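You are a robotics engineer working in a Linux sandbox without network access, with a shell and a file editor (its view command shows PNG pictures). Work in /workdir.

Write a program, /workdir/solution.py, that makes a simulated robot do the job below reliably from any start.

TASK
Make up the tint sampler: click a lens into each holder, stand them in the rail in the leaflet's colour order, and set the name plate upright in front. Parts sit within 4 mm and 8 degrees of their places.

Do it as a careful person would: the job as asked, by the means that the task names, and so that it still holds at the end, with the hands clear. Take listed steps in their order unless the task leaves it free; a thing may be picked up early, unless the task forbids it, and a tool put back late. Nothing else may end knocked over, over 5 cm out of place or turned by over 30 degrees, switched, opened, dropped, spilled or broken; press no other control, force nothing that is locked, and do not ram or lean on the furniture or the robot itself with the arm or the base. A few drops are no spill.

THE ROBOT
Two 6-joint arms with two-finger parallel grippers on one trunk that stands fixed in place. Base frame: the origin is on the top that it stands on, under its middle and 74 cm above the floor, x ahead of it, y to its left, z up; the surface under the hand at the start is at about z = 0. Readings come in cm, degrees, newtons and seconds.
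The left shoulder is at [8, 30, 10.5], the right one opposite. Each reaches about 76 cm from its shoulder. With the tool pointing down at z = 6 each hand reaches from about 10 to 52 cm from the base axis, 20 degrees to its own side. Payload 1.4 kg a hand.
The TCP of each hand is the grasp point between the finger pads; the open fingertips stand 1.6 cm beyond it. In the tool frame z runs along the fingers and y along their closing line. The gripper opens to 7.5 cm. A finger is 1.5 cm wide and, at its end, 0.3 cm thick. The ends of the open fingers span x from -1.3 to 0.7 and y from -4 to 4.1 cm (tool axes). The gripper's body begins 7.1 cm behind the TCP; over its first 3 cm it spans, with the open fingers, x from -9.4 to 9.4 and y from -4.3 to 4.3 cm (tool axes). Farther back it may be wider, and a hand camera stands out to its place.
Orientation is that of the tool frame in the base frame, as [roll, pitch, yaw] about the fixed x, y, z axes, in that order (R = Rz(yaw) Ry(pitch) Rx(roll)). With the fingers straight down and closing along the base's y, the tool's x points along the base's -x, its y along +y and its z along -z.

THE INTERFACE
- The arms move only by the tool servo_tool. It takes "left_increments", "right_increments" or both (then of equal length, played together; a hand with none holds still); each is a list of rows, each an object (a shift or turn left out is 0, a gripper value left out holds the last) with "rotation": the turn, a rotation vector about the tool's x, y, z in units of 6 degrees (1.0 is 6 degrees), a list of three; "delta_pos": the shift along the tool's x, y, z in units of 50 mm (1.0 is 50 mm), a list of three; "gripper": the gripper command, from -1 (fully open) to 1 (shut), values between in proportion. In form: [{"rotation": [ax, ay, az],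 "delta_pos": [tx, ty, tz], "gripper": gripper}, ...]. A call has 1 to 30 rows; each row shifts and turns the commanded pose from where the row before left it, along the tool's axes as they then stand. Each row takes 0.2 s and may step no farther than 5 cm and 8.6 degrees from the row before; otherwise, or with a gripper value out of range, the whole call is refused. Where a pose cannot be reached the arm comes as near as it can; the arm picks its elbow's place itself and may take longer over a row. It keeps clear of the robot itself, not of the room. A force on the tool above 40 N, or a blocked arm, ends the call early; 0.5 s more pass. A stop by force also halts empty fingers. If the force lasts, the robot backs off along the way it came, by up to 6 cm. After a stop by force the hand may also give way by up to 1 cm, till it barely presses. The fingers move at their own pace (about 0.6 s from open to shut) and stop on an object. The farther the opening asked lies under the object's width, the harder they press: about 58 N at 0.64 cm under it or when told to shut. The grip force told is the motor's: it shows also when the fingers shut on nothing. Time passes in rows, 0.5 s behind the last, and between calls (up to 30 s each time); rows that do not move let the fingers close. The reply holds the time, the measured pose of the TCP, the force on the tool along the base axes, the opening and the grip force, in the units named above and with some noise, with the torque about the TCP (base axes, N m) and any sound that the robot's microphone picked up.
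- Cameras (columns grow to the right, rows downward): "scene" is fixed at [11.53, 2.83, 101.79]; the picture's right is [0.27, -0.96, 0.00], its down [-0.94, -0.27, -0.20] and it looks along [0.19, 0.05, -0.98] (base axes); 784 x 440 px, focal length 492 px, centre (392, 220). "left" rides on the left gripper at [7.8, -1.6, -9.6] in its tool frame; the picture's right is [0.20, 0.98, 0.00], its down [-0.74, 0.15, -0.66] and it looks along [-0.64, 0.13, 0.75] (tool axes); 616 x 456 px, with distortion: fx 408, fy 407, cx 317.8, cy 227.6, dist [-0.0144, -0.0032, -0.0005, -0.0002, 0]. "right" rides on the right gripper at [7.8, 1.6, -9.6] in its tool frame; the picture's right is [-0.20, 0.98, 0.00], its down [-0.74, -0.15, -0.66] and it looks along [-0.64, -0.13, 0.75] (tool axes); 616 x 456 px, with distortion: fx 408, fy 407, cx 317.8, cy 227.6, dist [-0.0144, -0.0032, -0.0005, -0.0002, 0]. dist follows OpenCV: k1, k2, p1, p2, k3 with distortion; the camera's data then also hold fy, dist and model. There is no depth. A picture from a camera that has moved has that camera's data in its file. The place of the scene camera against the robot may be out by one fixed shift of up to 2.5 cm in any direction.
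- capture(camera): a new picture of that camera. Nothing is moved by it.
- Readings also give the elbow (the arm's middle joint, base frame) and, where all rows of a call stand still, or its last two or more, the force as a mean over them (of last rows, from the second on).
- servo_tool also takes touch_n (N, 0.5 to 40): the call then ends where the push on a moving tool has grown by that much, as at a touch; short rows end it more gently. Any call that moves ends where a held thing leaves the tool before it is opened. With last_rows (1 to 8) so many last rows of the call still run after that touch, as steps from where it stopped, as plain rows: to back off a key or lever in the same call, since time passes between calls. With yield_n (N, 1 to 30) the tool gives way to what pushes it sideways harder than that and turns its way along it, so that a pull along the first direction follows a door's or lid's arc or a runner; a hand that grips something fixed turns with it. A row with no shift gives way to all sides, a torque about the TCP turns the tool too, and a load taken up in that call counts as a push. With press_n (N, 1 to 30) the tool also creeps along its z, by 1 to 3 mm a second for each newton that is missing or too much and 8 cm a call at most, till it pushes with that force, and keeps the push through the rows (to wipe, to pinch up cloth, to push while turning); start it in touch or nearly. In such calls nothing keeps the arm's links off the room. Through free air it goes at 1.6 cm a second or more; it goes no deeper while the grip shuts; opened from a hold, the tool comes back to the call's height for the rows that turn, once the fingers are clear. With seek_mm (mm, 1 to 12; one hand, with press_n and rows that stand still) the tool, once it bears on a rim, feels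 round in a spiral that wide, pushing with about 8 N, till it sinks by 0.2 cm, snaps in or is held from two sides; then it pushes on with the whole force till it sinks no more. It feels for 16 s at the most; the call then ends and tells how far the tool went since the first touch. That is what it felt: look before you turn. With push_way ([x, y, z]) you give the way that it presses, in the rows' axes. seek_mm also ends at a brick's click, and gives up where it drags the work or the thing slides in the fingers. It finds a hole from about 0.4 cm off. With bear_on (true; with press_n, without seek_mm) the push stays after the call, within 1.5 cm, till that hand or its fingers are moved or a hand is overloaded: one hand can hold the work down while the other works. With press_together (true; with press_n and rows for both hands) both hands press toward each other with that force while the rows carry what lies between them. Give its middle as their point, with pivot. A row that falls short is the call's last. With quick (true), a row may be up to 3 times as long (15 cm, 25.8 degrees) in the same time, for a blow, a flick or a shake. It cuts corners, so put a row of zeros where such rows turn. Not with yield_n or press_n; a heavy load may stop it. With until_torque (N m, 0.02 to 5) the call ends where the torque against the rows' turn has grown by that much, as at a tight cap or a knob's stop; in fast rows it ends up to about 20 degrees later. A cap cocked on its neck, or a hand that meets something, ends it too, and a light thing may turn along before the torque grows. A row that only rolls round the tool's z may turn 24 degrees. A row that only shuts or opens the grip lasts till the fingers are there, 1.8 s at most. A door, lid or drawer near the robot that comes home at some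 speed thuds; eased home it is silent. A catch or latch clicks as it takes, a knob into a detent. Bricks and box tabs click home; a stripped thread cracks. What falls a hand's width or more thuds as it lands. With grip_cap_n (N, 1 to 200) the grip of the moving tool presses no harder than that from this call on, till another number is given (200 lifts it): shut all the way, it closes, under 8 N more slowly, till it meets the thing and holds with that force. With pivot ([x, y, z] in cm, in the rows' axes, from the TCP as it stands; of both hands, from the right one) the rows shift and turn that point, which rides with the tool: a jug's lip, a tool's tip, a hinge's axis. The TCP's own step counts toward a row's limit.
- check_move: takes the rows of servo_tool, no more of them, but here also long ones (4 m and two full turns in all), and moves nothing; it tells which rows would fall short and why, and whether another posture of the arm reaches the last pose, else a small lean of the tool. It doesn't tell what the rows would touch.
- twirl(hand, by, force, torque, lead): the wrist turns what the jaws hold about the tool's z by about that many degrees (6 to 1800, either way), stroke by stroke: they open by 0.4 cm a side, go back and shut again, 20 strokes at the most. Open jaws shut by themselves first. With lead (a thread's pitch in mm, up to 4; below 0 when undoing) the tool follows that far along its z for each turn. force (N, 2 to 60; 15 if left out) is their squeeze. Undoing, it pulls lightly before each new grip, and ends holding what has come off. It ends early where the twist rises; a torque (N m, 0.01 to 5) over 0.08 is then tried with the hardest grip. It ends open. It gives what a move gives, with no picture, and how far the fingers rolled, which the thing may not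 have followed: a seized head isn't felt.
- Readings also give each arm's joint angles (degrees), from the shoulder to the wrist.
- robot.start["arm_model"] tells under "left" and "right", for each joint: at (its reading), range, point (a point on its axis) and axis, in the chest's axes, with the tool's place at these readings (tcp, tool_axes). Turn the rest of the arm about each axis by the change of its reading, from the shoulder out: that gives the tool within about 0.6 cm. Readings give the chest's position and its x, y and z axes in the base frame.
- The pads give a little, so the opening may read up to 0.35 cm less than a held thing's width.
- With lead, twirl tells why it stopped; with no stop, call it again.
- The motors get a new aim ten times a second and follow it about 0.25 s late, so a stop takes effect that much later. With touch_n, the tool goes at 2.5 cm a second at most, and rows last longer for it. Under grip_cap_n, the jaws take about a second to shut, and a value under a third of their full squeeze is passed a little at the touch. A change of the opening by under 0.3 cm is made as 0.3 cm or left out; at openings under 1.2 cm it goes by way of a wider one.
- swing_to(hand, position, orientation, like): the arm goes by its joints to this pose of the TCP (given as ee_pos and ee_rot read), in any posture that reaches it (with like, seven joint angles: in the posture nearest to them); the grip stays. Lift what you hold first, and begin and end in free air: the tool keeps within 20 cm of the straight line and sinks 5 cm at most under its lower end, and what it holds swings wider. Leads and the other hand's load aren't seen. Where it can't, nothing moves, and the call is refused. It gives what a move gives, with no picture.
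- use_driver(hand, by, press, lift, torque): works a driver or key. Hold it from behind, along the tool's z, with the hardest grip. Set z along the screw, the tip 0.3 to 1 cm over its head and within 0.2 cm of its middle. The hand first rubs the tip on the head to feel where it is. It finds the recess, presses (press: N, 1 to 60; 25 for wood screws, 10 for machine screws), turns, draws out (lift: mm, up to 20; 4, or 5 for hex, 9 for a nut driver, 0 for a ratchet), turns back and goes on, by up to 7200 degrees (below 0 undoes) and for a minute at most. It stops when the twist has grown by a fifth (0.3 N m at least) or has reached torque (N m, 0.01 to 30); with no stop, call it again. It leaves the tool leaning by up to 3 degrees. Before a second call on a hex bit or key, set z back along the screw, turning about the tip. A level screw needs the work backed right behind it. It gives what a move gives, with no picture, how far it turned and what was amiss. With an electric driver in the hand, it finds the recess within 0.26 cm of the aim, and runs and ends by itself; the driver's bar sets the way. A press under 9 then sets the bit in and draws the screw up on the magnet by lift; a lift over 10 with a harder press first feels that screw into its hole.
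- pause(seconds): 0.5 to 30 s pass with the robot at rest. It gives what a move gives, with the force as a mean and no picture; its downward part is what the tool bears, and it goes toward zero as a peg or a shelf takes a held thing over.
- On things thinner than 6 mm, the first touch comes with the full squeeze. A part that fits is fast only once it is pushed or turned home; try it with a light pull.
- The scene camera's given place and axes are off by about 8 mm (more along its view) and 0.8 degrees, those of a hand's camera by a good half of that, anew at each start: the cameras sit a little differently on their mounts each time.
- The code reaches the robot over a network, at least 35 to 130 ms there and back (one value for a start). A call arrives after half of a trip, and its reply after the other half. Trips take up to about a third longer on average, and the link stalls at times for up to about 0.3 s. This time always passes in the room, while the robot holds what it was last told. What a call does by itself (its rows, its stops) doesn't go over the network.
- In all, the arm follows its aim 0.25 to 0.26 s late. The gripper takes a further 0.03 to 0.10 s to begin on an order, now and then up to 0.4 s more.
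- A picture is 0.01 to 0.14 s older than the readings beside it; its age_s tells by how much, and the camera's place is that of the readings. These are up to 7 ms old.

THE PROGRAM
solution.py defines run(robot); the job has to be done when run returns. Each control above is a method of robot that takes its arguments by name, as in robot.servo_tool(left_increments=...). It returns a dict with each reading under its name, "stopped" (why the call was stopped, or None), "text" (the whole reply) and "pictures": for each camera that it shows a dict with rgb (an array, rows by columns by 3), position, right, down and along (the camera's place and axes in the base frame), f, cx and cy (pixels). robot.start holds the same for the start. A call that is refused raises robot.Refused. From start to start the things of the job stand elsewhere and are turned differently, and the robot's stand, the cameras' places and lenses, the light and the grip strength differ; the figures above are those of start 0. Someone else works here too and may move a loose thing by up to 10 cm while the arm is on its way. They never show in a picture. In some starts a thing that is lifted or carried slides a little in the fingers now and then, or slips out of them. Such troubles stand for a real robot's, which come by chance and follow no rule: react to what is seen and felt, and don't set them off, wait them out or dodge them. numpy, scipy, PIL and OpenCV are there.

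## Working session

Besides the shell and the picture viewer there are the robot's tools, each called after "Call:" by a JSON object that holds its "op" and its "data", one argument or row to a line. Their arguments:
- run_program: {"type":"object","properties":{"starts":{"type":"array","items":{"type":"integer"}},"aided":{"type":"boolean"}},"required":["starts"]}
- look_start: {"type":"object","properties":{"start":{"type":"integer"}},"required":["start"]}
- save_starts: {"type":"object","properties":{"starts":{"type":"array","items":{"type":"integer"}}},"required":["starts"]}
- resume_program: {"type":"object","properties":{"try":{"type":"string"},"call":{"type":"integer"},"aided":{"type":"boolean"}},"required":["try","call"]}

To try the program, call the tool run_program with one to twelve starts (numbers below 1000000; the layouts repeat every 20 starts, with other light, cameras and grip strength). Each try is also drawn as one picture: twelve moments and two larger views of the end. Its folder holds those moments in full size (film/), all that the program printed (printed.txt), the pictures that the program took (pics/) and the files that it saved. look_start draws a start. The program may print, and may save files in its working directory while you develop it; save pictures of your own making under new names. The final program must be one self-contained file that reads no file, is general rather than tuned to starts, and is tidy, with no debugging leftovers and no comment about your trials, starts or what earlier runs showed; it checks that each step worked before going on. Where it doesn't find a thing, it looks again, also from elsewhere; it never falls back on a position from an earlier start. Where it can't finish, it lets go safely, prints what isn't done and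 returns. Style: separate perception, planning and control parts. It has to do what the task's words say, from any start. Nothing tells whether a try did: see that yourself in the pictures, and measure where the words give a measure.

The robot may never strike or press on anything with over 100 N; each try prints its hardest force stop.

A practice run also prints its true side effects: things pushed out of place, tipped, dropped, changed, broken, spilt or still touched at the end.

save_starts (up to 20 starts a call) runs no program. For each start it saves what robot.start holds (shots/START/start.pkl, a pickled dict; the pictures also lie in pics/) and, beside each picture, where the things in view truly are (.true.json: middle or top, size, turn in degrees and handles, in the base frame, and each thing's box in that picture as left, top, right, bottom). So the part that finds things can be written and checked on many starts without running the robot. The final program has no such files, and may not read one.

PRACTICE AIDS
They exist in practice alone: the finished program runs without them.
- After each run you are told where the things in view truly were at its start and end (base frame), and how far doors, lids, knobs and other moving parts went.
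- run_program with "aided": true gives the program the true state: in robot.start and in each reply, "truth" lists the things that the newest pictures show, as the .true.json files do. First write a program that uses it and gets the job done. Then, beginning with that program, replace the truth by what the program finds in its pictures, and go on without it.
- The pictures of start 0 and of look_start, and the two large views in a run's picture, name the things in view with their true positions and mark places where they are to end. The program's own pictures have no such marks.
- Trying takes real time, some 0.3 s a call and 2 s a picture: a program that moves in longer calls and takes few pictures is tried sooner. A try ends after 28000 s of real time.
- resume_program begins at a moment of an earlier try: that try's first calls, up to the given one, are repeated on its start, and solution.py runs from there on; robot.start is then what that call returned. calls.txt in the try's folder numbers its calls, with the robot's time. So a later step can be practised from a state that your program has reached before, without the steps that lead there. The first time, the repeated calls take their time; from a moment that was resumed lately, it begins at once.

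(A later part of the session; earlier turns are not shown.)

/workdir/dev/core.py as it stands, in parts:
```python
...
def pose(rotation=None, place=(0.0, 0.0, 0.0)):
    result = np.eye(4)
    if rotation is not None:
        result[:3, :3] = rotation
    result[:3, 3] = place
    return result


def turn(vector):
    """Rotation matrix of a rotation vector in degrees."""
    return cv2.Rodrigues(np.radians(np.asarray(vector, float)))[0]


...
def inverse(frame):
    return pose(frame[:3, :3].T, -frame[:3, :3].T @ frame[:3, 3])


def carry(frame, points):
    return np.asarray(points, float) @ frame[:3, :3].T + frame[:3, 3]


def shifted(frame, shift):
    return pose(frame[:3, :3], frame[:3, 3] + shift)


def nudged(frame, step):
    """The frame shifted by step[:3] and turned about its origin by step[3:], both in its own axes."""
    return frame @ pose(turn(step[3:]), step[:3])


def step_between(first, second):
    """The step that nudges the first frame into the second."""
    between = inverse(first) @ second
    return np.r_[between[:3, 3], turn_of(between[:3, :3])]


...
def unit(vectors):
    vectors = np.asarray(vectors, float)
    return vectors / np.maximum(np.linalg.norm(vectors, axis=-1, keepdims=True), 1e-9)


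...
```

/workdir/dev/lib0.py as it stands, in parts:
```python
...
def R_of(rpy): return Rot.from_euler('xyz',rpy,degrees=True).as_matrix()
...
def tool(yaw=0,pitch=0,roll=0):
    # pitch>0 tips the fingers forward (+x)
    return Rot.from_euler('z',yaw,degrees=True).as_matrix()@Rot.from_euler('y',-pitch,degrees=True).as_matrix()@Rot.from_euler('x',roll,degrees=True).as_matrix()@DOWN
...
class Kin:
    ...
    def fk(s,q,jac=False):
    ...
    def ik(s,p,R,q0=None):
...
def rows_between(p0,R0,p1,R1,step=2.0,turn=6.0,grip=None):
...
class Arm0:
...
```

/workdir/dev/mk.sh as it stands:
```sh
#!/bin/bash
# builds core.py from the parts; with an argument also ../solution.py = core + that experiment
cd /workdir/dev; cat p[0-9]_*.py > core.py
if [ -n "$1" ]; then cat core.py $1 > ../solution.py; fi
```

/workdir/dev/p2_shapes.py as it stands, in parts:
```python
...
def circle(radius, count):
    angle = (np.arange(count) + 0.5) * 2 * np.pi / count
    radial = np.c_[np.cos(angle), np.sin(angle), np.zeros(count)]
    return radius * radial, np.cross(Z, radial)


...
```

```bash
cd /workdir/dev && export OMP_NUM_THREADS=1 OPENBLAS_NUM_THREADS=1
python3 - <<'EOF'
import pickle,json,glob,numpy as np
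for s in range(20):
    st=pickle.load(open(f'../shots/{s}/start.pkl','rb'))
    th={}
    for f in glob.glob(f'../shots/{s}/pics/*.true.json'):
        for t in json.load(open(f))['things']: th[(t['name'],tuple(t['centre']))]=t
    stand=[t for t in th.values() if 'stand' in t['name']]
    odd=[(t['centre'],t['yaw']) for t in th.values() if 'holder' in t['name'] and abs(t['yaw']+90)>5]
    other=[(t['name'],t['centre']) for t in th.values() if not any(k in t['name'] for k in('holder','lens','stand','plate'))]
    print(s,st['chest position'],st['right_ee_pos'],stand[0]['centre'] if stand else None,odd,other)
EOF
cat > e1.py <<'EOF'
import pickle
class Spy:
    def __init__(s,r): s.r=r; s.start=r.start; s.log=[]; s.Refused=r.Refused
    def __getattr__(s,n):
        f=getattr(s.r,n)
        def g(**k):
            o=f(**k); s.log.append((n,k,o)); return o
        return g
def run(robot):
    robot=Spy(robot)
    try: go(robot)
    finally: pickle.dump((robot.start,robot.log),open('log.pkl','wb'))
def go(robot):
    a=Arm0(robot,'right')
    a.go((30,-15,8),tool(0)); 
    robot.servo_tool(right_increments=[{'gripper':1}])
    rng=np.random.default_rng(0)
    for base,R in (((22,-14,7),tool(0)),((42,-25,9),tool(10)),((36,-2,12),tool(0,45))):
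        a.go(base,R)
        for i in range(12):
            a.go(np.array(base)+rng.uniform(-1.5,1.5,3),R@Rot.from_rotvec(rng.uniform(-3,3,3),degrees=True).as_matrix(),hold=int(rng.integers(0,3)))
        robot.pause(seconds=3)
    a.go((26,-14,8),tool(0)); a.go((26,-14,5),tool(0))
    def show(r): print(r['text'][:700]); print({k:v for k,v in r.items() if not k.startswith(('left','right','text','chest'))})
    show(robot.servo_tool(right_increments=[{'delta_pos':[0,0,0.1]}]*12,touch_n=6))
    show(robot.servo_tool(right_increments=[{}]*3))
    show(robot.servo_tool(right_increments=[{}]*15,press_n=20))
    show(robot.servo_tool(right_increments=[{}]*3))
    show(robot.servo_tool(right_increments=[{'delta_pos':[0,0,-0.2]}]*3))
    show(robot.servo_tool(right_increments=[{}]*3))
    show(robot.check_move(right_increments=[{'delta_pos':[0,0,-0.5]}]))
    show(robot.check_move(right_increments=[{'delta_pos':[1.5,-3.2,0]}]))
    show(robot.check_move(right_increments=[{'delta_pos':[-8,0,0]}]))
EOF
cat lib0.py e1.py > ../solution.py
```

```text
0 [-0.0, -0.02, 10.49] [39.82, -29.4, 12.46] [43.5, 7.0, 3.5] [] []
1 [0.01, -0.0, 10.49] [39.75, -29.5, 12.5] [43.5, -3.0, 3.5] [] []
2 [-0.01, 0.0, 10.51] [39.8, -29.42, 12.48] [43.5, -3.0, 3.5] [] []
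3 [-0.01, -0.01, 10.49] [39.76, -29.46, 12.4] None [] [('tint sampler leaflet', [58.6, 11.5, 13.3])]
4 [0.0, -0.01, 10.48] [39.8, -29.42, 12.43] [43.5, 2.0, 3.5] [] []
5 [0.01, 0.01, 10.49] [39.84, -29.49, 12.53] [38.5, -13.0, 3.5] [([25.2, -4.3, 1.3], 91.0), ([23.9, -13.0, 1.3], 86.0)] []
6 [-0.0, 0.01, 10.5] [39.8, -29.39, 12.44] [38.5, 2.0, 3.5] [([25.2, -24.7, 1.3], -117.0)] [('tint sampler leaflet', [58.0, 6.5, 13.3])]
7 [0.0, -0.01, 10.5] [39.78, -29.42, 12.51] [38.5, 7.0, 3.5] [] [('tint sampler leaflet', [58.6, 10.5, 13.3])]
8 [0.0, 0.0, 10.49] [39.88, -29.42, 12.43] [43.5, 2.0, 3.5] [([30.4, -13.9, 1.3], 94.0)] []
9 [0.01, -0.0, 10.51] [39.82, -29.36, 12.45] [38.5, -13.0, 3.5] [([23.8, -20.4, 1.3], 82.0)] []
10 [-0.01, -0.0, 10.51] [39.79, -29.46, 12.5] [43.5, -3.0, 3.5] [([28.7, 24.0, 1.3], 75.0)] []
11 [-0.01, 0.0, 10.49] [39.85, -29.44, 12.42] [38.5, -3.0, 3.5] [] [('tint sampler leaflet', [60.3, 4.6, 13.3])]
12 [-0.02, 0.01, 10.51] [39.8, -29.41, 12.52] [43.5, -8.0, 3.5] [([27.5, 18.2, 1.3], 117.0)] []
13 [0.01, 0.01, 10.5] [39.77, -29.45, 12.5] [43.5, -3.0, 3.5] [] []
14 [-0.01, -0.02, 10.49] [39.55, -29.4, 12.83] [43.5, -8.0, 3.5] [] []
15 [0.01, 0.0, 10.51] [39.83, -29.44, 12.5] [38.5, -3.0, 3.5] [] []
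16 [-0.03, -0.0, 10.5] [39.77, -29.47, 12.47] [43.5, -3.0, 3.5] [] []
17 [0.01, -0.02, 10.51] [39.75, -29.38, 12.48] [43.5, 2.0, 3.5] [([30.7, 28.3, 1.3], 122.0)] []
18 [0.0, -0.0, 10.49] [39.79, -29.47, 12.48] [38.5, -8.0, 3.5] [] []
19 [-0.0, 0.01, 10.5] [39.74, -29.44, 12.52] [38.5, -3.0, 3.5] [] [('tint sampler leaflet', [58.4, -9.4, 13.3])]
```

Call:
{"op": "run_program", "data": {
  "starts": [0]
}}

```text
start 0: the program ran to its end; ended at 79 s after 55 calls; force stops 0; side effects: none; picture: runs/007_start0/film.png
truly, at the start (base frame, cm): black lens holder middle [28.7, 32.1, 1.3], turned -87.0 degrees; black lens holder middle [28.7, 24.0, 1.3], turned -94.0 degrees; black lens holder middle [28.7, 15.3, 1.3], turned -88.0 degrees; black lens holder middle [28.7, 7.0, 1.3], turned -90.0 degrees; black lens holder middle [28.7, -1.3, 1.3], turned -93.0 degrees; black lens holder middle [28.7, -10.0, 1.3], turned -86.0 degrees; black lens holder middle [28.7, -18.1, 1.3], turned -92.0 degrees; cream name plate middle [28.5, -27.5, 2.6], turned 0.0 degrees; yellow lens middle [46.0, 41.5, 2.3], turned -90.0 degrees; orange lens middle [46.0, -20.0, 2.3], turned -90.0 degrees; pink lens middle [38.5, 34.0, 2.3], turned -90.0 degrees; purple lens middle [38.5, -27.5, 2.3], turned -90.0 degrees; blue lens middle [46.0, 34.0, 2.3], turned -90.0 degrees; green lens middle [38.5, -20.0, 2.3], turned -90.0 degrees; grey lens middle [38.5, 41.5, 2.3], turned -90.0 degrees; oak sample stand middle [43.5, 7.0, 3.5], turned -90.0 degrees
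truly, at the end (base frame, cm): black lens holder middle [28.7, 32.1, 1.3], turned -87.0 degrees; black lens holder middle [28.7, 24.0, 1.3], turned -94.0 degrees; black lens holder middle [28.7, 15.3, 1.3], turned -88.0 degrees; black lens holder middle [28.7, 7.0, 1.3], turned -90.0 degrees; black lens holder middle [28.7, -1.3, 1.3], turned -93.0 degrees; black lens holder middle [28.7, -10.0, 1.3], turned -86.0 degrees; black lens holder middle [28.7, -18.1, 1.3], turned -92.0 degrees; cream name plate middle [28.5, -27.5, 2.6], turned 0.0 degrees; yellow lens middle [46.0, 41.5, 2.3], turned -90.0 degrees; orange lens middle [46.0, -20.0, 2.3], turned -90.0 degrees; pink lens middle [38.5, 34.0, 2.3], turned -90.0 degrees; purple lens middle [38.5, -27.5, 2.3], turned -90.0 degrees; blue lens middle [46.0, 34.0, 2.3], turned -90.0 degrees; grey lens middle [38.5, 41.5, 2.3], turned -90.0 degrees; lens sample board middle [36.0, 7.0, 1.1], turned -90.0 degrees; oak sample stand middle [43.5, 7.0, 3.5], turned -90.0 degrees
1]
right_ee_pos: [26.17, -13.91, 2.4]
right_ee_rot: [179.6, 0.8, 179.8]
right_force: [1.4, 0.3, 19.3]
right_mean force: [1.29, -0.18, 20.97]
right_moment: [-0.08, -0.05, -0.03]
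right_finger_gap: 0.0
right_grasp_force: 44.5
right_joint angles: [33.3, 8.4, 0.0, 119.0, 51.6, 90.1, 33.4]
right_elbow: [10.9, -26.8, 36.6]
right joints allow a turn about the tool's z of: [80.0, -160.0]
che
{'stopped': None, 'clock': 76.5, 'pictures': {}}
clock: 77.7
left_ee_pos: [39.71, 29.37, 11.63]
left_ee_rot: [-179.2, -0.3, -179.9]
left_force: [-0.6, -0.3, -0.1]
left_moment: [0.0, 0.01, 0.0]
left_finger_gap: 7.49
left_grasp_force: 0.0
left_joint angles: [0.6, 24.7, 0.0, 76.4, 79.1, 89.2, 0.7]
left_elbow: [19.02, 29.9, 34.51]
right_ee_pos: [26.07, -13.94, 2.57]
right_ee_rot: [179.7, 0.7, 179.9]
right_force: [-1.0, -0.1, 1.4]
right_moment: [-0.03, -0.03, 0.02]
right_finger_gap: 0.0
right_grasp_force: 44.4
right_joint angles: [33.3, 8.2, 0.0, 118.8, 52.2, 90.1, 33.4]
right_elbow: [10.81, -26.81, 36.61]
right joints allow a turn about the tool's z of: [80.0, -160.0]
chest position: [-0.0, -0.02, 10.49]
chest axes: [[1.0, 0.0, 0.0], [0.0, 1.0
{'stopped': None, 'clock': 77.7, 'pictures': {}}
clock: 78.9
left_ee_pos: [39.71, 29.37, 11.63]
left_ee_rot: [-179.2, -0.3, -179.9]
left_force: [-0.7, -1.2, -0.4]
left_mean force: [-0.14, -0.1, -0.17]
left_moment: [0.0, -0.01, 0.0]
left_finger_gap: 7.49
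left_grasp_force: 0.1
left_joint angles: [0.6, 24.7, 0.0, 76.4, 79.1, 89.2, 0.7]
left_elbow: [19.02, 29.9, 34.51]
right_ee_pos: [26.02, -13.99, 2.59]
right_ee_rot: [179.7, 0.5, 179.8]
right_force: [-0.9, -0.6, -0.7]
right_mean force: [-1.1, -0.29, -0.39]
right_moment: [0.02, 0.02, -0.05]
right_finger_gap: 0.0
right_grasp_force: 43.8
right_joint angles: [33.2, 8.2, 0.0, 118.8, 52.4, 90.0, 33.4]
right_elbow: [10.81, -26.81, 36.61]
right joints allow a turn about the tool's z of: [80.0, -160.0
{'stopped': None, 'clock': 78.9, 'pictures': {}}
every row is in reach
{'stopped': None, 'every row is in reach': '', 'pictures': {}}
right hand would fall short: row 1 (row 1: the arm would meet the robot's body; short by 3.1 cm and 0.0 degrees; no clear posture reaches the last pose from here; it does with the tool turned by [-30.0, 0.0, 0.0] degrees about the base axes)
{'stopped': None, 'pictures': {}}
right hand would fall short: row 1 (row 1: joint 4 at its end (1 is at the shoulder); short by 16.2 cm and 0.0 degrees; no clear posture reaches the last pose from here)
{'stopped': None, 'pictures': {}}
```

```bash
cd /workdir/dev && export OMP_NUM_THREADS=1 OPENBLAS_NUM_THREADS=1 && cat > a1.py <<'EOF'
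from lib0 import *
np.set_printoptions(precision=2,suppress=True,linewidth=220)
st,log=pickle.load(open('../runs/007_start0/log.pkl','rb'))
k=Kin(st,'right'); p=np.array(st['right_ee_pos']); R=R_of(st['right_ee_rot']); q=k.at.copy()
L=[];Tq=[];qprev=q.copy()
for i,(n,kw,r) in enumerate(log):
    if n=='check_move': continue
    for row in kw.get('right_increments',[]):
        p=p+R@np.array(row.get('delta_pos',[0,0,0]))*5; R=R@Rot.from_rotvec(np.array(row.get('rotation',[0,0,0]))*6,degrees=True).as_matrix()
    q0=np.array(r['right_joint angles'])[[0,1,3,4,5,6]]
    qc,_=k.ik(p,R,q0); qr,_=k.ik(np.array(r['right_ee_pos']),R_of(r['right_ee_rot']),q0)
    J=k.fk(qr,True)[2]; tau=J[:3].T@np.array(r['right_force'])/100+J[3:].T@np.array(r['right_moment'])
    print(i,n,len(kw.get('right_increments',[])),r['clock'],'moved',qr-qprev,'lag',qc-qr,'tau',tau,r['stopped'] or '', r['right_force'] if i>44 else '', r['right_ee_pos'] if i>44 else ''); qprev=qr
    if i<47: L.append(qc-qr); Tq.append(tau)
L=np.array(L);Tq=np.array(Tq)
for j in range(6):
    c=np.polyfit(L[:,j],Tq[:,j],1); print(j,c,np.std(Tq[:,j]-np.polyval(c,L[:,j]))/abs(c[0]))
for n,kw,r in log[-9:-6]: print({k:v for k,v in r.items() if not k.startswith(('left_','right_','text','chest'))})
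EOF
python3 a1.py
```

```text
0 servo_tool 11 2.8 moved [ 26.91 -12.08  27.35 -14.6    0.2   26.33] lag [ 0.37 -1.79  1.17 -0.63  0.42  0.68] tau [-0.28 -0.11 -0.81 -0.61  0.11 -0.01]   
1 servo_tool 1 4.0 moved [ 0.04 -0.22  0.33 -0.29  0.09  0.14] lag [ 0.33 -1.57  0.84 -0.34  0.33  0.53] tau [-0.07 -0.18 -0.46 -0.28  0.02 -0.03]   
2 servo_tool 7 6.0 moved [ 10.04 -13.19  16.43  -3.47  -0.06  10.15] lag [ 0.55 -1.2   0.78 -0.42  0.39  0.66] tau [-0.27 -0.32 -0.98 -0.51  0.14  0.04]   
3 servo_tool 2 7.0 moved [-3.22 -0.18  3.27 -3.45 -1.97 -0.5 ] lag [-0.55 -0.7   0.87 -0.77 -1.09 -0.68] tau [-0.05 -0.29 -0.77 -0.37 -0.05  0.09]   
4 servo_tool 3 8.2 moved [ 4.26 -0.92 -4.17  4.41  4.9   3.47] lag [ 0.68 -0.64 -1.28  1.08  0.84  0.97] tau [ 0.04  0.25  0.38  0.04  0.01 -0.04]   
5 servo_tool 3 9.4 moved [ 3.12  0.17  2.84 -1.67 -0.61  0.33] lag [ 0.7   0.54  0.42 -0.46 -0.47  0.49] tau [-0.24 -0.39 -0.6  -0.09  0.16 -0.  ]   
6 servo_tool 3 10.6 moved [-2.96 -2.53  0.01  2.13 -0.99 -2.29] lag [-0.38 -0.87  0.74  0.47 -0.67 -0.78] tau [-0.01 -0.15 -0.58 -0.42 -0.01  0.07]   
7 servo_tool 4 12.0 moved [-0.16  7.01 -7.01  0.53 -0.29 -0.27] lag [ 0.05  0.85 -1.    0.31 -0.64 -0.22] tau [ 0.19  0.18  0.86  0.57 -0.07 -0.04]   
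8 servo_tool 1 12.8 moved [-1.96 -0.31  3.67 -0.96 -1.01  0.17] lag [-0.54 -1.42  0.94 -1.39 -1.13  0.3 ] tau [-0.05 -0.09 -0.66 -0.49  0.01  0.01]   
9 servo_tool 1 13.6 moved [ 2.42 -3.74  2.66 -1.75  0.46  0.18] lag [ 0.8  -1.17  1.06 -1.12  0.96  0.65] tau [ 0.05 -0.27 -0.92 -0.54 -0.12  0.07]   
10 servo_tool 3 14.8 moved [ 0.97  1.08  0.32 -0.35  0.19 -0.04] lag [ 0.38  0.7   0.03 -0.02  0.15  0.33] tau [-0.07 -0.27 -0.11  0.21  0.02 -0.08]   
11 servo_tool 4 16.1 moved [-6.5  -2.08  0.54 -1.18 -1.29 -3.28] lag [-0.48 -0.63  0.69 -0.65 -0.57 -0.39] tau [ 0.29 -0.12 -0.83 -0.61 -0.28  0.15]   
12 servo_tool 2 17.1 moved [ 3.96 -1.7   2.9  -0.48 -0.52  0.86] lag [ 0.71 -1.06  0.91 -0.85 -0.72  0.91] tau [-0.28 -0.12 -0.49 -0.23  0.22 -0.01]   
13 servo_tool 4 18.5 moved [-1.22 -0.43 -3.38  2.63  1.61  0.06] lag [-0.04 -0.8  -1.25  0.96  0.68  0.83] tau [ 0.28  0.4   0.57  0.03 -0.17  0.01]   
14 servo_tool 4 19.9 moved [ 2.95  3.22 -1.3  -0.1  -0.41  5.85] lag [ 0.58  0.73 -0.91 -0.08 -0.49  0.75] tau [-0.12  0.48  1.11  0.53  0.26 -0.14]   
15 pause 0 23.5 moved [ 0.01  0.03 -0.08 -0.02 -0.07  0.01] lag [ 0.57  0.7  -0.84 -0.06 -0.41  0.74] tau [-0.31  0.24  0.69  0.39  0.33 -0.1 ]   
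16 servo_tool 14 26.9 moved [-30.77  30.16 -43.94  12.43   0.58 -43.06] lag [-0.32  1.13 -0.75  0.53 -0.18 -0.82] tau [ 0.17  0.28  1.16  0.99 -0.09  0.08]   
17 servo_tool 1 27.7 moved [-0.58  3.26 -6.77  2.71 -0.02 -0.28] lag [-0.35  1.58 -1.53  1.82 -0.17  0.57] tau [ 0.22  0.4   1.03  0.81 -0.1   0.03]   
18 servo_tool 2 28.7 moved [-0.03  0.44 -1.55  3.22 -1.66  0.87] lag [-0.17  1.17 -0.95  0.79 -0.79  0.67] tau [ 0.12  0.47  0.97  0.68  0.05 -0.04]   
19 servo_tool 3 30.0 moved [-0.2   2.42 -3.47  2.4   3.63 -3.6 ] lag [-0.33  1.17 -0.62  0.25  0.93 -0.67] tau [-0.18  0.65  1.44  1.1   0.03  0.02]   
20 servo_tool 4 31.4 moved [ 0.38  0.13  2.07 -2.56 -3.13  4.28] lag [ 0.29  0.29  0.92 -0.79 -0.59  0.61] tau [-0.22 -0.41 -0.38 -0.09  0.13 -0.03]   
21 servo_tool 2 32.4 moved [ 1.   -8.07 13.92 -7.93  2.51  0.2 ] lag [ 0.34 -1.54  1.79 -2.32  1.08  0.27] tau [ 0.09 -0.25 -0.67 -0.52 -0.03 -0.01]   
22 servo_tool 2 33.4 moved [ 0.3  -0.14  2.27 -1.6   0.2   1.  ] lag [ 0.4   0.21  0.47 -0.41 -0.16  0.88] tau [-0.03 -0.54 -0.75 -0.34  0.   -0.04]   
23 servo_tool 1 34.2 moved [-0.09 -0.04  0.15 -0.16 -1.6   0.11] lag [-0.07  0.09  0.12 -0.43 -1.04  0.43] tau [-0.29 -0.19 -0.1   0.02  0.13 -0.02]   
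24 servo_tool 3 35.4 moved [-2.46 -0.08 -2.74  2.31 -1.46 -5.36] lag [-0.21 -1.06 -1.21  0.85 -0.45 -0.85] tau [ 0.3   0.8   0.71  0.1  -0.14  0.1 ]   
25 servo_tool 2 36.4 moved [ 1.4   1.47 -4.94  2.    0.95  1.1 ] lag [ 0.32  1.11 -1.05  0.84  0.73  0.69] tau [-0.23  0.32  0.93  0.73  0.13 -0.08]   
26 servo_tool 3 37.5 moved [ 1.33  3.03 -1.33  0.58  0.2   3.93] lag [ 0.34  0.82 -0.66  0.31  0.51  0.73] tau [-0.12  0.62  1.14  0.71  0.07 -0.06]   
27 servo_tool 4 38.9 moved [-2.17 -0.62 -0.1   2.63 -1.7  -4.17] lag [-0.43 -1.21  0.18  1.12 -0.72 -0.68] tau [-0.04 -0.26 -0.91 -0.76  0.03  0.06]   
28 servo_tool 4 40.3 moved [ 0.37 -4.37 11.2  -9.13  1.99  1.57] lag [ 0.38 -1.18  0.5  -0.4   0.79  0.69] tau [-0.22 -0.5  -1.25 -0.82  0.1  -0.07]   
29 pause 0 43.9 moved [-0.01 -0.04  0.17 -0.13  0.   -0.01] lag [ 0.39 -1.14  0.33 -0.26  0.79  0.7 ] tau [-0.13 -0.07 -0.83 -0.77  0.06 -0.04]   
30 servo_tool 15 47.5 moved [ 44.47 -18.14  19.16 -31.22  33.02  43.48] lag [ 0.49  0.65 -0.3  -1.08  1.11  0.75] tau [-0.22  0.44  0.89  0.56  0.01 -0.12]   
31 servo_tool 2 48.5 moved [-2.5  -0.57  0.28 -3.03 -1.28 -3.21] lag [-0.41 -1.52  1.08 -1.44 -1.04 -1.27] tau [ 0.37 -0.7  -1.48 -0.86 -0.05  0.11]   
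32 servo_tool 3 49.7 moved [ 0.31  3.16 -2.14  0.31 -0.72  3.17] lag [ 0.43  1.13 -1.43  1.13 -0.56  1.21] tau [-0.46  0.62  1.22  0.7   0.13 -0.1 ]   
33 servo_tool 2 50.8 moved [ 1.8  -3.86  1.62  0.68  1.97  0.81] lag [ 0.53 -1.21  1.3  -0.05  1.44  0.43] tau [-0.18 -0.38 -1.06 -0.69  0.1   0.06]   
34 servo_tool 4 52.2 moved [ 0.84  5.92 -9.23  8.47  0.3  -0.02] lag [ 0.53  1.27 -1.36  1.2   0.68  0.76] tau [-0.5   0.37  1.23  0.86  0.12 -0.12]   
35 servo_tool 2 53.2 moved [ 0.91 -5.26 10.12 -6.82  0.17  1.75] lag [ 0.52 -1.22  0.94 -1.5   0.41  0.89] tau [-0.02 -0.38 -0.91 -0.52  0.08  0.  ]   
36 servo_tool 3 54.4 moved [-1.08 -0.18  2.36 -3.61  1.12 -0.01] lag [-0.35 -1.32  0.98 -0.99  1.04 -0.62] tau [ 0.82 -0.22 -1.03 -0.72 -0.33  0.14]   
37 servo_tool 3 55.6 moved [-0.43  0.28 -4.28  6.53  0.12 -1.6 ] lag [-0.39  0.97 -1.13  0.92  0.66 -0.69] tau [-0.27  0.16  0.83  0.59  0.06 -0.05]   
38 servo_tool 1 56.4 moved [-0.97  0.84 -0.56 -0.05 -1.73 -2.29] lag [-0.48  1.35 -1.37  0.13 -1.27 -0.97] tau [ 0.05  0.7   1.35  0.78 -0.11 -0.06]   
39 servo_tool 2 57.4 moved [ 2.47  0.05  4.36 -6.91  1.76  1.86] lag [ 0.45  0.22  0.78 -2.29  1.42  1.33] tau [ 0.14 -0.09 -0.42 -0.24 -0.04 -0.04]   
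40 servo_tool 1 58.2 moved [ 0.02  2.86 -7.24  6.04  0.36  4.42] lag [ 0.53  1.36 -1.33  3.5   0.31  1.87] tau [-0.76 -0.06  0.55  0.52  0.32 -0.17]   
41 servo_tool 2 59.2 moved [-0.19 -2.33  6.72  0.24  0.19 -0.8 ] lag [-0.14 -1.48  1.41 -2.5   0.17 -1.29] tau [ 0.69 -0.5  -0.94 -0.51 -0.2   0.1 ]   
42 servo_tool 2 60.2 moved [-1.61 -0.36 -1.62 -1.62 -0.96 -2.09] lag [-0.51 -0.85 -0.87 -1.13 -1.14 -1.06] tau [ 0.32  0.43  0.59  0.29 -0.18  0.01]   
43 pause 0 63.8 moved [-0.13 -0.   -0.11 -0.08 -0.44 -0.35] lag [-0.38 -0.85 -0.76 -1.05 -0.69 -0.71] tau [-0.39  0.68  0.75  0.25  0.06  0.03]   
44 servo_tool 11 66.5 moved [-17.78  -3.99   6.02  26.51 -33.28  -9.71] lag [-0.56 -0.24  1.02  0.21 -0.67 -0.76] tau [-0.01 -0.23 -0.8  -0.47 -0.05  0.11]   
45 servo_tool 4 68.0 moved [-0.25  0.36  5.35 -5.9  -0.12 -0.35] lag [-0.32  1.03  0.9  -0.73 -0.56 -0.41] tau [ 0.19 -0.09  0.01  0.16 -0.13  0.04]  [-0.7, 0.5, 0.7] [26.23, -13.84, 5.77]
46 servo_tool 12 70.5 moved [-0.06  2.5   4.99 -6.96 -0.11 -0.06] lag [-0.25  4.16  4.22 -7.72 -0.44 -0.35] tau [ 0.08 -0.69 -0.51  0.11 -0.1   0.  ] stopped in row 10 (right hand): the force on the tool changed by as much as was asked; the commanded pose now lies on the row's line, as far along as the tool got [-0.4, 0.1, 2.8] [26.08, -13.94, 2.56]
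47 servo_tool 3 71.7 moved [0. 0. 0. 0. 0. 0.] lag [-0.25  4.16  4.22 -7.72 -0.44 -0.35] tau [ 0.3  -0.15 -0.1   0.01 -0.17  0.07]  [-0.8, 1.0, 0.5] [26.08, -13.94, 2.56]
48 servo_tool 15 75.3 moved [-0.25  0.13  0.24 -0.6  -0.34 -0.15] lag [-0.    4.03  3.98 -7.12 -0.11 -0.2 ] tau [-0.05 -5.03 -4.49  0.42 -0.39  0.04]  [0.9, 0.5, 20.8] [26.17, -13.91, 2.4]
49 servo_tool 3 76.5 moved [0. 0. 0. 0. 0. 0.] lag [-0.    4.03  3.98 -7.12 -0.11 -0.2 ] tau [-0.2  -4.68 -4.28  0.32 -0.28  0.05]  [1.4, 0.3, 19.3] [26.17, -13.91, 2.4]
50 servo_tool 3 77.7 moved [ 0.09 -0.22 -0.14  0.51  0.03 -0.01] lag [-0.09  1.04  0.33 -0.62 -0.14 -0.19] tau [ 0.16 -0.27  0.02  0.25 -0.07 -0.02]  [-1.0, -0.1, 1.4] [26.07, -13.94, 2.57]
51 servo_tool 3 78.9 moved [-0.1  -0.01  0.    0.18 -0.11 -0.  ] lag [ 0.02  1.05  0.33 -0.79 -0.03 -0.18] tau [-0.03  0.26  0.51  0.24 -0.01  0.02]  [-0.9, -0.6, -0.7] [26.02, -13.99, 2.59]
0 [-0.31 -0.01] 0.8124498977312361
1 [0.1  0.02] 3.951488699914522
2 [-0.6   0.04] 0.8702416644972019
3 [0.13 0.05] 4.160092481484206
4 [0.01 0.01] 26.151644934803826
5 [-0.06  0.01] 0.8596558128233963
{'stopped': "stopped in row 10 (right hand): the force on the tool changed by as much as was asked; the commanded pose now lies on the row's line, as far along as the tool got", 'clock': 70.5, "right joints allow a turn about the tool's z of": [80.0, -160.0], 'stopped in row 10 (right hand)': "the force on the tool changed by as much as was asked; the commanded pose now lies on the row's line, as far along as the tool got", 'pictures': {}}
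{'stopped': None, 'clock': 71.7, "right joints allow a turn about the tool's z of": [80.0, -160.0], 'pictures': {}}
{'stopped': None, 'clock': 75.3, "right joints allow a turn about the tool's z of": [80.0, -160.0], 'pictures': {}}
```

```bash
cd /workdir/dev && python3 - <<'EOF'
src=open('e1.py').read()
head=src[:src.index('def go(robot)')]
open('spy.py','w').write(head)
open('e2.py','w').write('''
def go(robot):
    a=Arm0(robot,'right'); b=Arm0(robot,'left')
    a.go((30,-15,9),tool(0)); b.go((40,25,9),tool(0,15))
    qs={x:x.k.ik(x.p,x.R)[0] for x in (a,b)}
    def to(dq,hold,n=1):
        kw={}
        for x in (a,b):
            rows=[]
            for i in range(n):
                qs[x]=qs[x]+dq/n
                p,R=x.k.fk(qs[x]); rows+=rows_between(x.p,x.R,p,R,5,8); x.p,x.R=p,R
            kw[x.h+'_increments']=rows+[{}]*hold
        robot.servo_tool(**kw)
    d=np.array([1,1,-1,1,1,1.])
    for i in range(30): to(d*0.15,1)
    for i in range(35): to(-d*0.15,1)
    for i in range(6): to(d*1.5,2,5)
    for i in range(6): to(-d*1.5,2,10)
    for i in range(4): to(d*2,2,1)
    for i in range(3): to(d*0,8,1)
''')
EOF
cat lib0.py spy.py e2.py > ../solution.py
cat > a2.py <<'EOF'
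from lib0 import *
import sys
import matplotlib
matplotlib.use('Agg'); import matplotlib.pyplot as plt
EOF
python3 a2.py
```

```text
Traceback (most recent call last):
  File "/workdir/dev/a2.py", line 3, in <module>
    import matplotlib
ModuleNotFoundError: No module named 'matplotlib'
```

Call:
{"op": "run_program", "data": {
  "starts": [3]
}}

```text
start 3: the program ran to its end; ended at 110 s after 86 calls; force stops 0; side effects: none; picture: runs/008_start3/film.png
truly, at the start (base frame, cm): black lens holder middle [23.7, 27.1, 1.3], turned -87.0 degrees; black lens holder middle [23.7, 19.0, 1.3], turned -94.0 degrees; black lens holder middle [23.7, 10.3, 1.3], turned -88.0 degrees; black lens holder middle [23.7, 2.0, 1.3], turned -90.0 degrees; black lens holder middle [23.7, -6.3, 1.3], turned -93.0 degrees; black lens holder middle [23.7, -15.0, 1.3], turned -86.0 degrees; black lens holder middle [23.7, -23.1, 1.3], turned -92.0 degrees; cream name plate middle [23.5, -32.5, 2.6], turned 0.0 degrees; yellow lens middle [41.0, 36.5, 2.3], turned -90.0 degrees; orange lens middle [41.0, -25.0, 2.3], turned -90.0 degrees; pink lens middle [33.5, 29.0, 2.3], turned -90.0 degrees; purple lens middle [33.5, -32.5, 2.3], turned -90.0 degrees; blue lens middle [41.0, 29.0, 2.3], turned -90.0 degrees; green lens middle [33.5, -25.0, 2.3], turned -90.0 degrees; grey lens middle [33.5, 36.5, 2.3], turned -90.0 degrees; tint sampler leaflet middle [58.6, 11.5, 13.3], turned -93.0 degrees
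truly, at the end (base frame, cm): black lens holder middle [23.7, 27.1, 1.3], turned -87.0 degrees; black lens holder middle [23.7, 19.0, 1.3], turned -94.0 degrees; black lens holder middle [23.7, 10.3, 1.3], turned -88.0 degrees; black lens holder middle [23.7, 2.0, 1.3], turned -90.0 degrees; black lens holder middle [23.7, -6.3, 1.3], turned -93.0 degrees; black lens holder middle [23.7, -15.0, 1.3], turned -86.0 degrees; black lens holder middle [23.7, -23.1, 1.3], turned -92.0 degrees; cream name plate middle [23.5, -32.5, 2.6], turned 0.0 degrees; yellow lens middle [41.0, 36.5, 2.3], turned -90.0 degrees; orange lens middle [41.0, -25.0, 2.3], turned -90.0 degrees; pink lens middle [33.5, 29.0, 2.3], turned -90.0 degrees; purple lens middle [33.5, -32.5, 2.3], turned -90.0 degrees; blue lens middle [41.0, 29.0, 2.3], turned -90.0 degrees; green lens middle [33.5, -25.0, 2.3], turned -90.0 degrees; grey lens middle [33.5, 36.5, 2.3], turned -90.0 degrees; lens sample board middle [31.0, 2.0, 1.1], turned -90.0 degrees
right [ 30. -15.   9.] err [ 0.07 -0.05 -0.24] [0.1 1.1 0.3] q [27.5, 12.3, 0.0, 99.7, 69.0, 89.4, 27.1] F [2.2, 0.8, -0.2] None 2.8
left [40. 25.  9.] err [-0.02  0.07 -0.35] [-0.4  1.2 -0.3] q [8.0, 12.8, 0.0, 98.3, 55.1, 91.4, 7.5] F [3.5, 0.7, 1.3] None 4.3
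```

```bash
cd /workdir/dev && export OMP_NUM_THREADS=1 OPENBLAS_NUM_THREADS=1 && cat > a2.py <<'EOF'
from lib0 import *
import sys,cv2
np.set_printoptions(precision=2,suppress=True,linewidth=220)
st,log=pickle.load(open(sys.argv[1]+'/log.pkl','rb'))
im=np.full((1200,1600,3),255,np.uint8)
for c,h in enumerate(('right','left')):
    k=Kin(st,h); p=np.array(st[h+'_ee_pos']); R=R_of(st[h+'_ee_rot']); QC=[];QR=[]
    for i,(n,kw,r) in enumerate(log):
        for row in kw.get(h+'_increments',[]):
            p=p+R@np.array(row.get('delta_pos',[0,0,0]))*5; R=R@Rot.from_rotvec(np.array(row.get('rotation',[0,0,0]))*6,degrees=True).as_matrix()
        q0=np.array(r[h+'_joint angles'])[[0,1,3,4,5,6]]
        if i>=1: QC.append(k.ik(p,R,q0)[0]); QR.append(k.ik(np.array(r[h+'_ee_pos']),R_of(r[h+'_ee_rot']),q0)[0])
    QC=np.array(QC);QR=np.array(QR)
    for j in range(6):
        y0=100+200*j; x0=10+800*c
        for g in (-1,0,1): cv2.line(im,(x0,y0-60*g),(x0+780,y0-60*g),(200,200,200) if g else (0,0,0))
        for i in range(len(QC)):
            cv2.circle(im,(x0+9*i,int(y0-60*(QC[i,j]-QR[i,j]))),3,(0,0,255),-1)
            if i: cv2.circle(im,(x0+9*i,int(y0-60*np.clip(QR[i,j]-QR[i-1,j],-1.5,1.5))),2,(255,0,0),-1)
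cv2.imwrite('z.png',im)
EOF
python3 a2.py ../runs/008_start3
```

```text
(no output)
```

View /workdir/dev/z.png

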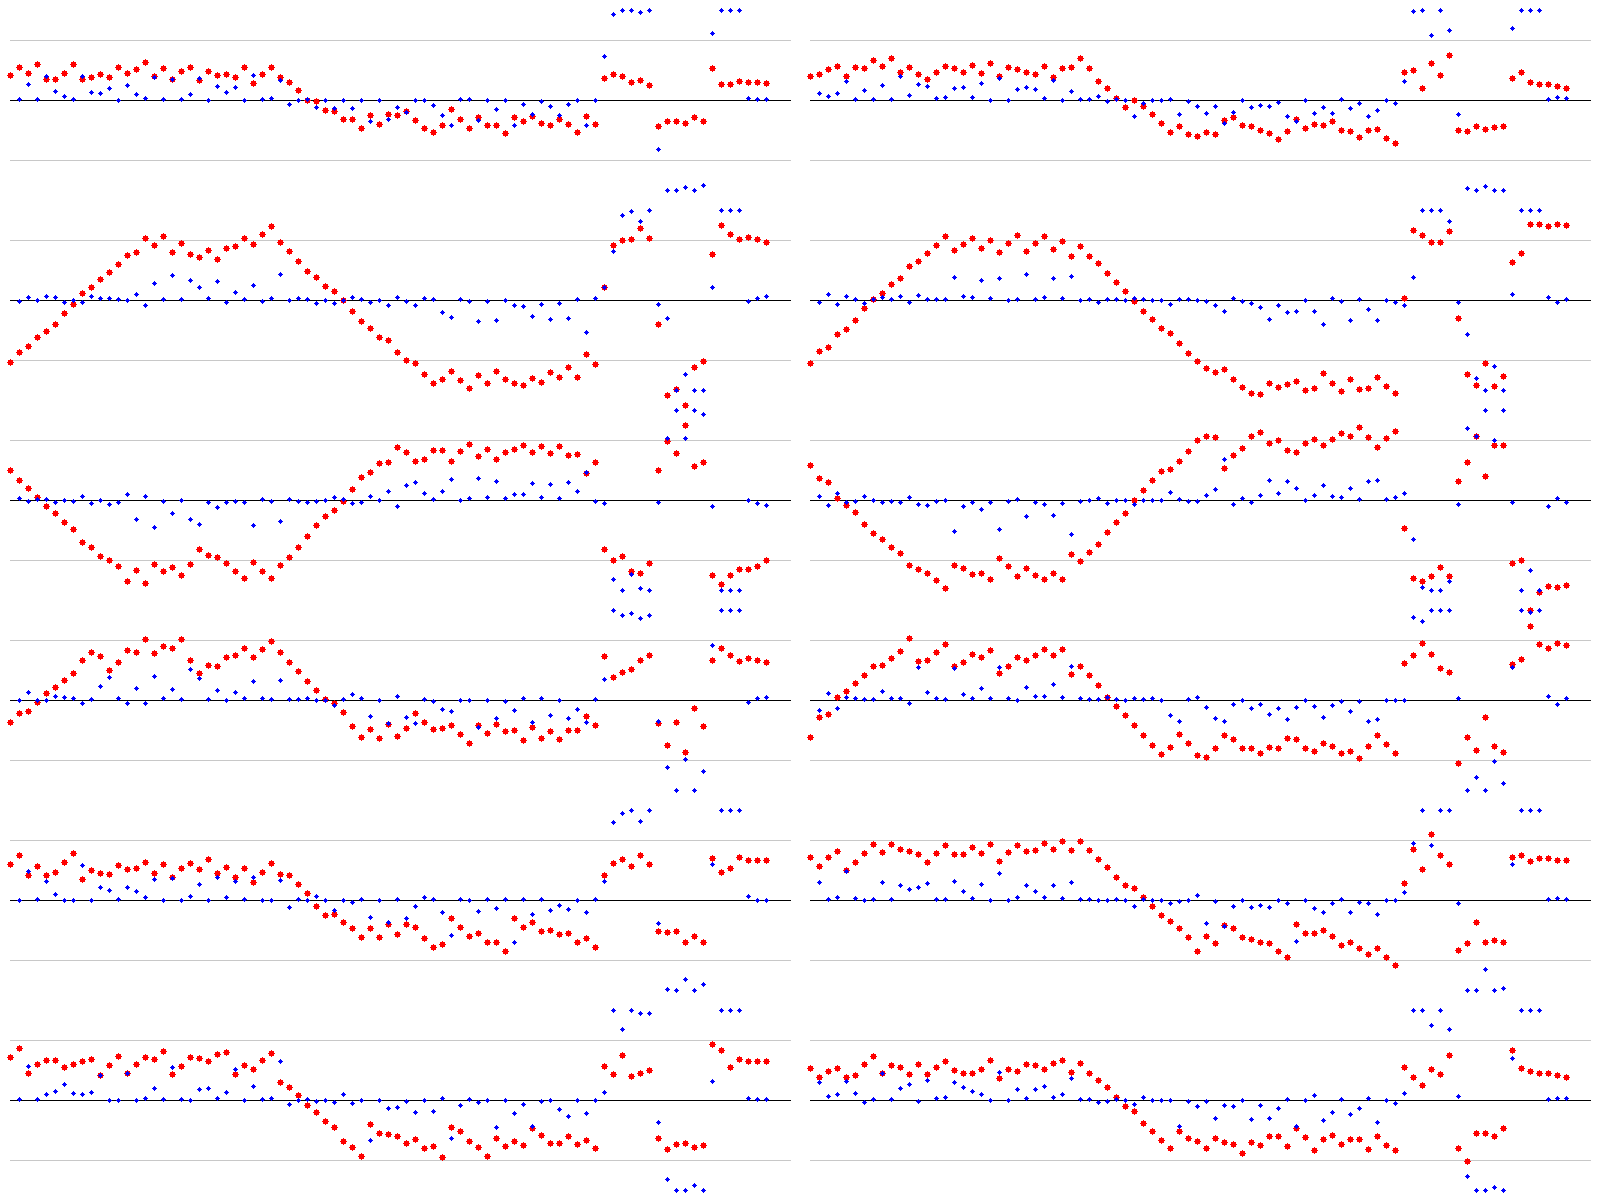

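```bash
cd /workdir/dev
cat > p5_model.py <<'EOF'


# ======================================================================================
# Perception: where the arms truly are
# ======================================================================================

class Chain:
    """An arm's kinematics as its motors read them."""

    def __init__(self, start, side):
        model = start['arm_model'][side]
        chest = pose(np.array(start['chest axes']).T, start['chest position'])
        self.moving = [i for i, (low, high) in enumerate(model['range']) if high > low]
        self.home = np.array(model['at'])[self.moving]
        self.limits = np.array(model['range'])[self.moving]
        self.points = carry(chest, np.array(model['point'])[self.moving])
        self.axes = unit(np.array(model['axis'])[self.moving] @ chest[:3, :3].T)
        self.tool = chest @ pose(Rotation.from_matrix(np.array(model['tool_axes']).T).as_matrix(), model['tcp'])
        self.shoulder = self.points[0] * [1, 1, 0]

    def forward(self, joints):
        """The tool's pose, and each joint's axis and a point on it."""
        link, axes, points = np.eye(4), [], []
        for point, axis, angle in zip(self.points, self.axes, joints - self.home):
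            axes.append(link[:3, :3] @ axis)
            points.append(carry(link, point))
            rotation = turn(axis * angle)
            link = link @ pose(rotation, point - rotation @ point)
        return link @ self.tool, np.array(axes), np.array(points)

    def tool_and_slopes(self, joints):
        """The tool's pose, and its nudge for a degree of each joint."""
        tool, axes, points = self.forward(joints)
        return tool, nudges_by_turns(tool, axes, points)

    def weight_torques(self, joints):
        """Roughly what the arm's own weight asks of each joint, in N m."""
        tool, axes, points = self.forward(joints)
        masses = ((2, (points[1] + points[2]) / 2, 1.2), (3, (points[2] + points[3]) / 2, 1.0),
                  (4, points[4], 0.5), (6, carry(tool, (1.0, 0.0, -9.0)), 0.9))
        torques = np.zeros(6)
        for bearers, place, kg in masses:
            lever = place - points[:bearers]
            torques[:bearers] += 0.0981 * kg * (axes[:bearers, 1] * lever[:, 0] - axes[:bearers, 0] * lever[:, 1])
        return torques

    def margin(self, joints):
        return float(np.minimum(joints - self.limits[:, 0], self.limits[:, 1] - joints).min())


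def nudges_by_turns(frame, axes, points):
    """The nudge of a frame (one column each) for a turn of one degree about each axis."""
    shifts = np.radians(np.cross(axes, frame[:3, 3] - points))
    return np.r_[(shifts @ frame[:3, :3]).T, (axes @ frame[:3, :3]).T]


def passed_on(offset):
    """The matrix that turns a frame's nudge into that of a frame fixed to it at this offset."""
    slides = np.r_[offset[:3, :3].T, np.zeros((3, 3))]
    return np.c_[slides, nudges_by_turns(offset, np.eye(3), np.zeros((3, 3)))]


def solve_joints(tool_and_slopes, target, joints):
    """Joint angles that put the tool at the target, or None."""
    weights = np.array([1, 1, 1, 0.35, 0.35, 0.35])
    for _ in range(30):
        tool, slopes = tool_and_slopes(joints)
        error = step_between(tool, target) * weights
        if np.abs(error).max() < 0.002:
            return joints
        slopes = slopes * weights[:, None]
        change = np.linalg.solve(slopes.T @ slopes + 1e-4 * np.eye(6), slopes.T @ error)
        joints = joints + change * min(1.0, 25 / np.abs(change).max())
    return None


class TrueArm:
    """A Kalman estimate, fed by the hand's camera, of how the arm differs from its readings."""

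    OFFSET, SAG, BACKLASH, LOCAL, BASE, TOOL = (slice(i, i + 6) for i in range(0, 36, 6))
    LOCAL_SPREAD = np.array([0.06, 0.06, 0.06, 0.12, 0.12, 0.1])
    LOCAL_RANGE = 40.0
    PLAY = 0.17
    PICTURE_NOISE = np.array([0.015, 0.015, 0.02, 0.05, 0.05, 0.05])

    def __init__(self, chain, mount):
        self.chain = chain
        self.mount = mount
        self.joints = chain.home
        self.play = np.zeros(6)
        self.state = np.zeros(36)
        self.state[self.SAG] = (0.0, 0.1, 0.05, 0.5, 0.5, 0.0)
        self.state[self.BACKLASH] = (-0.16, -0.03, -0.01, -0.05, -0.08, -0.05)
        spread = np.r_[[1.5, 1.5, 2.0, 2.5, 2.5, 2.0], [0.01, 0.15, 0.2, 0.6, 0.6, 0.3], [0.04] * 6,
                       self.LOCAL_SPREAD, [1.2, 1.2, 1.0, 0.7, 1.0, 1.0], [0.15, 0.15, 0.15, 0.4, 0.4, 0.4]]
        self.covariance = np.diag(spread ** 2)
        self.correct(chain.tool @ mount, np.diag(np.array([1.0, 1.0, 0.8, 5.0, 5.0, 5.0]) ** -2.0))

    def follow(self, joints):
        """Take note that the motors have turned to these angles."""
        moved = joints - self.joints
        self.play = np.clip(self.play + moved / self.PLAY, -1, 1)
        self.joints = joints
        keep = np.ones(len(self.state))
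        keep[self.LOCAL] = np.exp(-np.linalg.norm(moved) / self.LOCAL_RANGE)
        self.state *= keep
        self.covariance *= np.outer(keep, keep)
        self.covariance[self.LOCAL, self.LOCAL] += np.diag((1 - keep[self.LOCAL] ** 2) * self.LOCAL_SPREAD ** 2)

    def tool_and_slopes(self, joints, play=None):
        play = self.play if play is None else play
        state = self.state
        true_joints = (joints + state[self.OFFSET] + state[self.LOCAL] + state[self.BACKLASH] * play
                       + state[self.SAG] * self.chain.weight_torques(joints))
        tool, slopes = self.chain.tool_and_slopes(true_joints)
        foot = pose(place=self.chain.shoulder)
        return nudged(nudged(foot, state[self.BASE]) @ inverse(foot) @ tool, state[self.TOOL]), slopes

    def tool(self):
        return self.tool_and_slopes(self.joints)[0]

    def camera(self):
        return self.tool() @ self.mount

    def camera_slopes(self):
        tool, by_joints = self.tool_and_slopes(self.joints)
        by_base = passed_on(shifted(tool, -self.chain.shoulder))
        return passed_on(self.mount) @ np.c_[by_joints, by_joints * self.chain.weight_torques(self.joints),
                                             by_joints * self.play, by_joints, by_base, np.eye(6)]

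    def camera_covariance(self):
        slopes = self.camera_slopes()
        return slopes @ self.covariance @ slopes.T + np.diag(self.PICTURE_NOISE ** 2)

    def correct(self, camera, information):
        """Learn from a measured pose of the camera."""
        noise = np.linalg.inv(information + 1e-4 * np.eye(6)) + np.diag(self.PICTURE_NOISE ** 2)
        before = self.state.copy()
        for _ in range(3):
            slopes = self.camera_slopes()
            gain = self.covariance @ slopes.T @ np.linalg.inv(slopes @ self.covariance @ slopes.T + noise)
            self.state = before + gain @ (step_between(self.camera(), camera) + slopes @ (self.state - before))
        rest = np.eye(len(before)) - gain @ slopes
        self.covariance = rest @ self.covariance @ rest.T + gain @ noise @ gain.T
EOF
./mk.sh; export OMP_NUM_THREADS=1 OPENBLAS_NUM_THREADS=1; cat > k4.py <<'EOF'
from core import *
import pickle,time
np.set_printoptions(precision=2,suppress=True,linewidth=200)
D=pickle.load(open('d1s.pkl','rb'))
for s in (13,15):
    st=pickle.load(open(f'../shots/{s}/start.pkl','rb'))
    for h in ('right','left'):
        E=[d for d in D if d['s']==s and d['h']==h]
        ch=Chain(st,h); ta=TrueArm(ch,E[0]['M']); R=[]; t=time.time()
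        for d in E:
            ta.follow(d['qr']); ta.play=np.sign(d['qc']-d['qr'])
            if d['sup']<0.7: continue
            e=step_between(ta.tool(),d['Tt']); ec=step_between(ta.camera(),d['C']); S=ta.camera_covariance()+np.linalg.inv(d['info'])
            R.append(np.r_[e,ec@np.linalg.solve(S,ec)])
            ta.correct(d['C'],d['info'])
        R=np.array(R); print(s,h,round(time.time()-t,2)); print(R[:5]); print('rms after 5',np.sqrt((R[5:]**2).mean(0)),'max',np.abs(R[5:]).max(0), 'median chi2',np.median(R[5:,6])); print(ta.state.reshape(6,6))
EOF
python3 k4.py
```

```text
13 right 0.21
[[ 0.06 -0.63  0.55  2.74  1.29 -1.78  2.72]
 [-0.03  0.15 -0.23  0.26 -0.05 -0.09  2.36]
 [-0.08  0.01  0.02 -0.03  0.07  0.05  1.9 ]
 [ 0.16  0.   -0.03  0.12  0.26 -0.02  3.82]
 [ 0.05 -0.12 -0.05  0.28 -0.14 -0.04  1.18]]
rms after 5 [0.03 0.04 0.03 0.05 0.13 0.07 5.79] max [ 0.09  0.1   0.08  0.15  0.33  0.28 26.02] median chi2 1.9735162983715355
[[ 0.25 -0.38  1.    1.9   2.42 -0.83]
 [ 0.    0.05 -0.07  0.61  0.43  0.01]
 [-0.16 -0.04  0.01 -0.05 -0.1  -0.05]
 [-0.01 -0.01  0.   -0.07  0.04 -0.04]
 [ 1.23  0.22 -0.3  -0.02 -0.7   0.52]
 [ 0.07  0.07  0.02  0.3   0.12 -0.07]]
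13 left 0.22
[[-0.14  0.28  0.14 -1.07  2.    2.88  3.33]
 [-0.01 -0.3   0.44  0.78 -0.35  0.2   9.3 ]
 [ 0.01  0.08 -0.08  0.31  0.15 -0.02  1.69]
 [-0.18 -0.05  0.12 -0.1  -0.27  0.1   4.01]
 [ 0.03  0.07 -0.1  -0.24  0.17 -0.05  3.38]]
rms after 5 [0.05 0.05 0.03 0.06 0.13 0.1  9.73] max [ 0.09  0.14  0.11  0.13  0.36  0.35 47.3 ] median chi2 2.3705624984464384
[[ 0.02 -0.23 -0.74  3.33  0.13 -2.87]
 [ 0.    0.09  0.08  0.44  0.62  0.01]
 [-0.14 -0.06  0.   -0.06 -0.09 -0.05]
 [-0.05  0.   -0.02  0.03  0.02  0.02]
 [ 1.33 -0.48 -0.81 -0.33 -1.06  0.21]
 [-0.07  0.03 -0.03 -0.33  0.41  0.1 ]]
15 right 0.26
[[-0.02  0.04 -0.09  0.37 -0.43  0.26  0.11]
 [-0.01 -0.03  0.29 -0.01 -0.35 -0.2   1.92]
 [-0.09 -0.01  0.04 -0.07 -0.02  0.07  1.18]
 [-0.03 -0.    0.06 -0.09 -0.09 -0.03  0.53]
 [ 0.02 -0.09 -0.02  0.12  0.12  0.02  1.07]]
rms after 5 [0.04 0.03 0.02 0.08 0.13 0.04 3.01] max [0.12 0.05 0.04 0.21 0.35 0.1  6.03] median chi2 2.244467804395935
[[ 0.09 -0.14  0.66 -0.29 -0.01  0.35]
 [ 0.    0.07 -0.03  0.67  0.58 -0.  ]
 [-0.16 -0.03 -0.01 -0.07 -0.04 -0.05]
 [-0.01 -0.02  0.03 -0.1   0.1   0.01]
 [ 0.26 -0.02 -0.13 -0.04 -0.9   0.02]
 [ 0.03 -0.01 -0.01  0.22  0.27  0.02]]
15 left 0.24
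[[-0.14 -0.34 -0.14  0.48 -2.05 -3.    3.07]
 [-0.16  0.11  0.02 -0.28  0.06 -0.33  1.76]
 [-0.04 -0.03  0.03 -0.08 -0.12  0.09  0.8 ]
 [ 0.05  0.05  0.05 -0.14  0.   -0.07  0.84]
 [ 0.07  0.08  0.03 -0.01 -0.05  0.09  2.33]]
rms after 5 [0.04 0.04 0.02 0.08 0.11 0.08 2.95] max [0.14 0.14 0.09 0.17 0.26 0.2  9.08] median chi2 1.7654507471420435
[[ 0.01  0.11 -0.15 -1.69 -1.21  3.  ]
 [ 0.    0.08  0.13  0.34  0.5   0.01]
 [-0.16 -0.02 -0.01 -0.06 -0.11 -0.03]
 [-0.   -0.02 -0.01 -0.06  0.02  0.05]
 [-0.26  0.4  -0.17 -0.21 -1.29  0.22]
 [-0.04 -0.04  0.05 -0.31  0.35 -0.1 ]]
```

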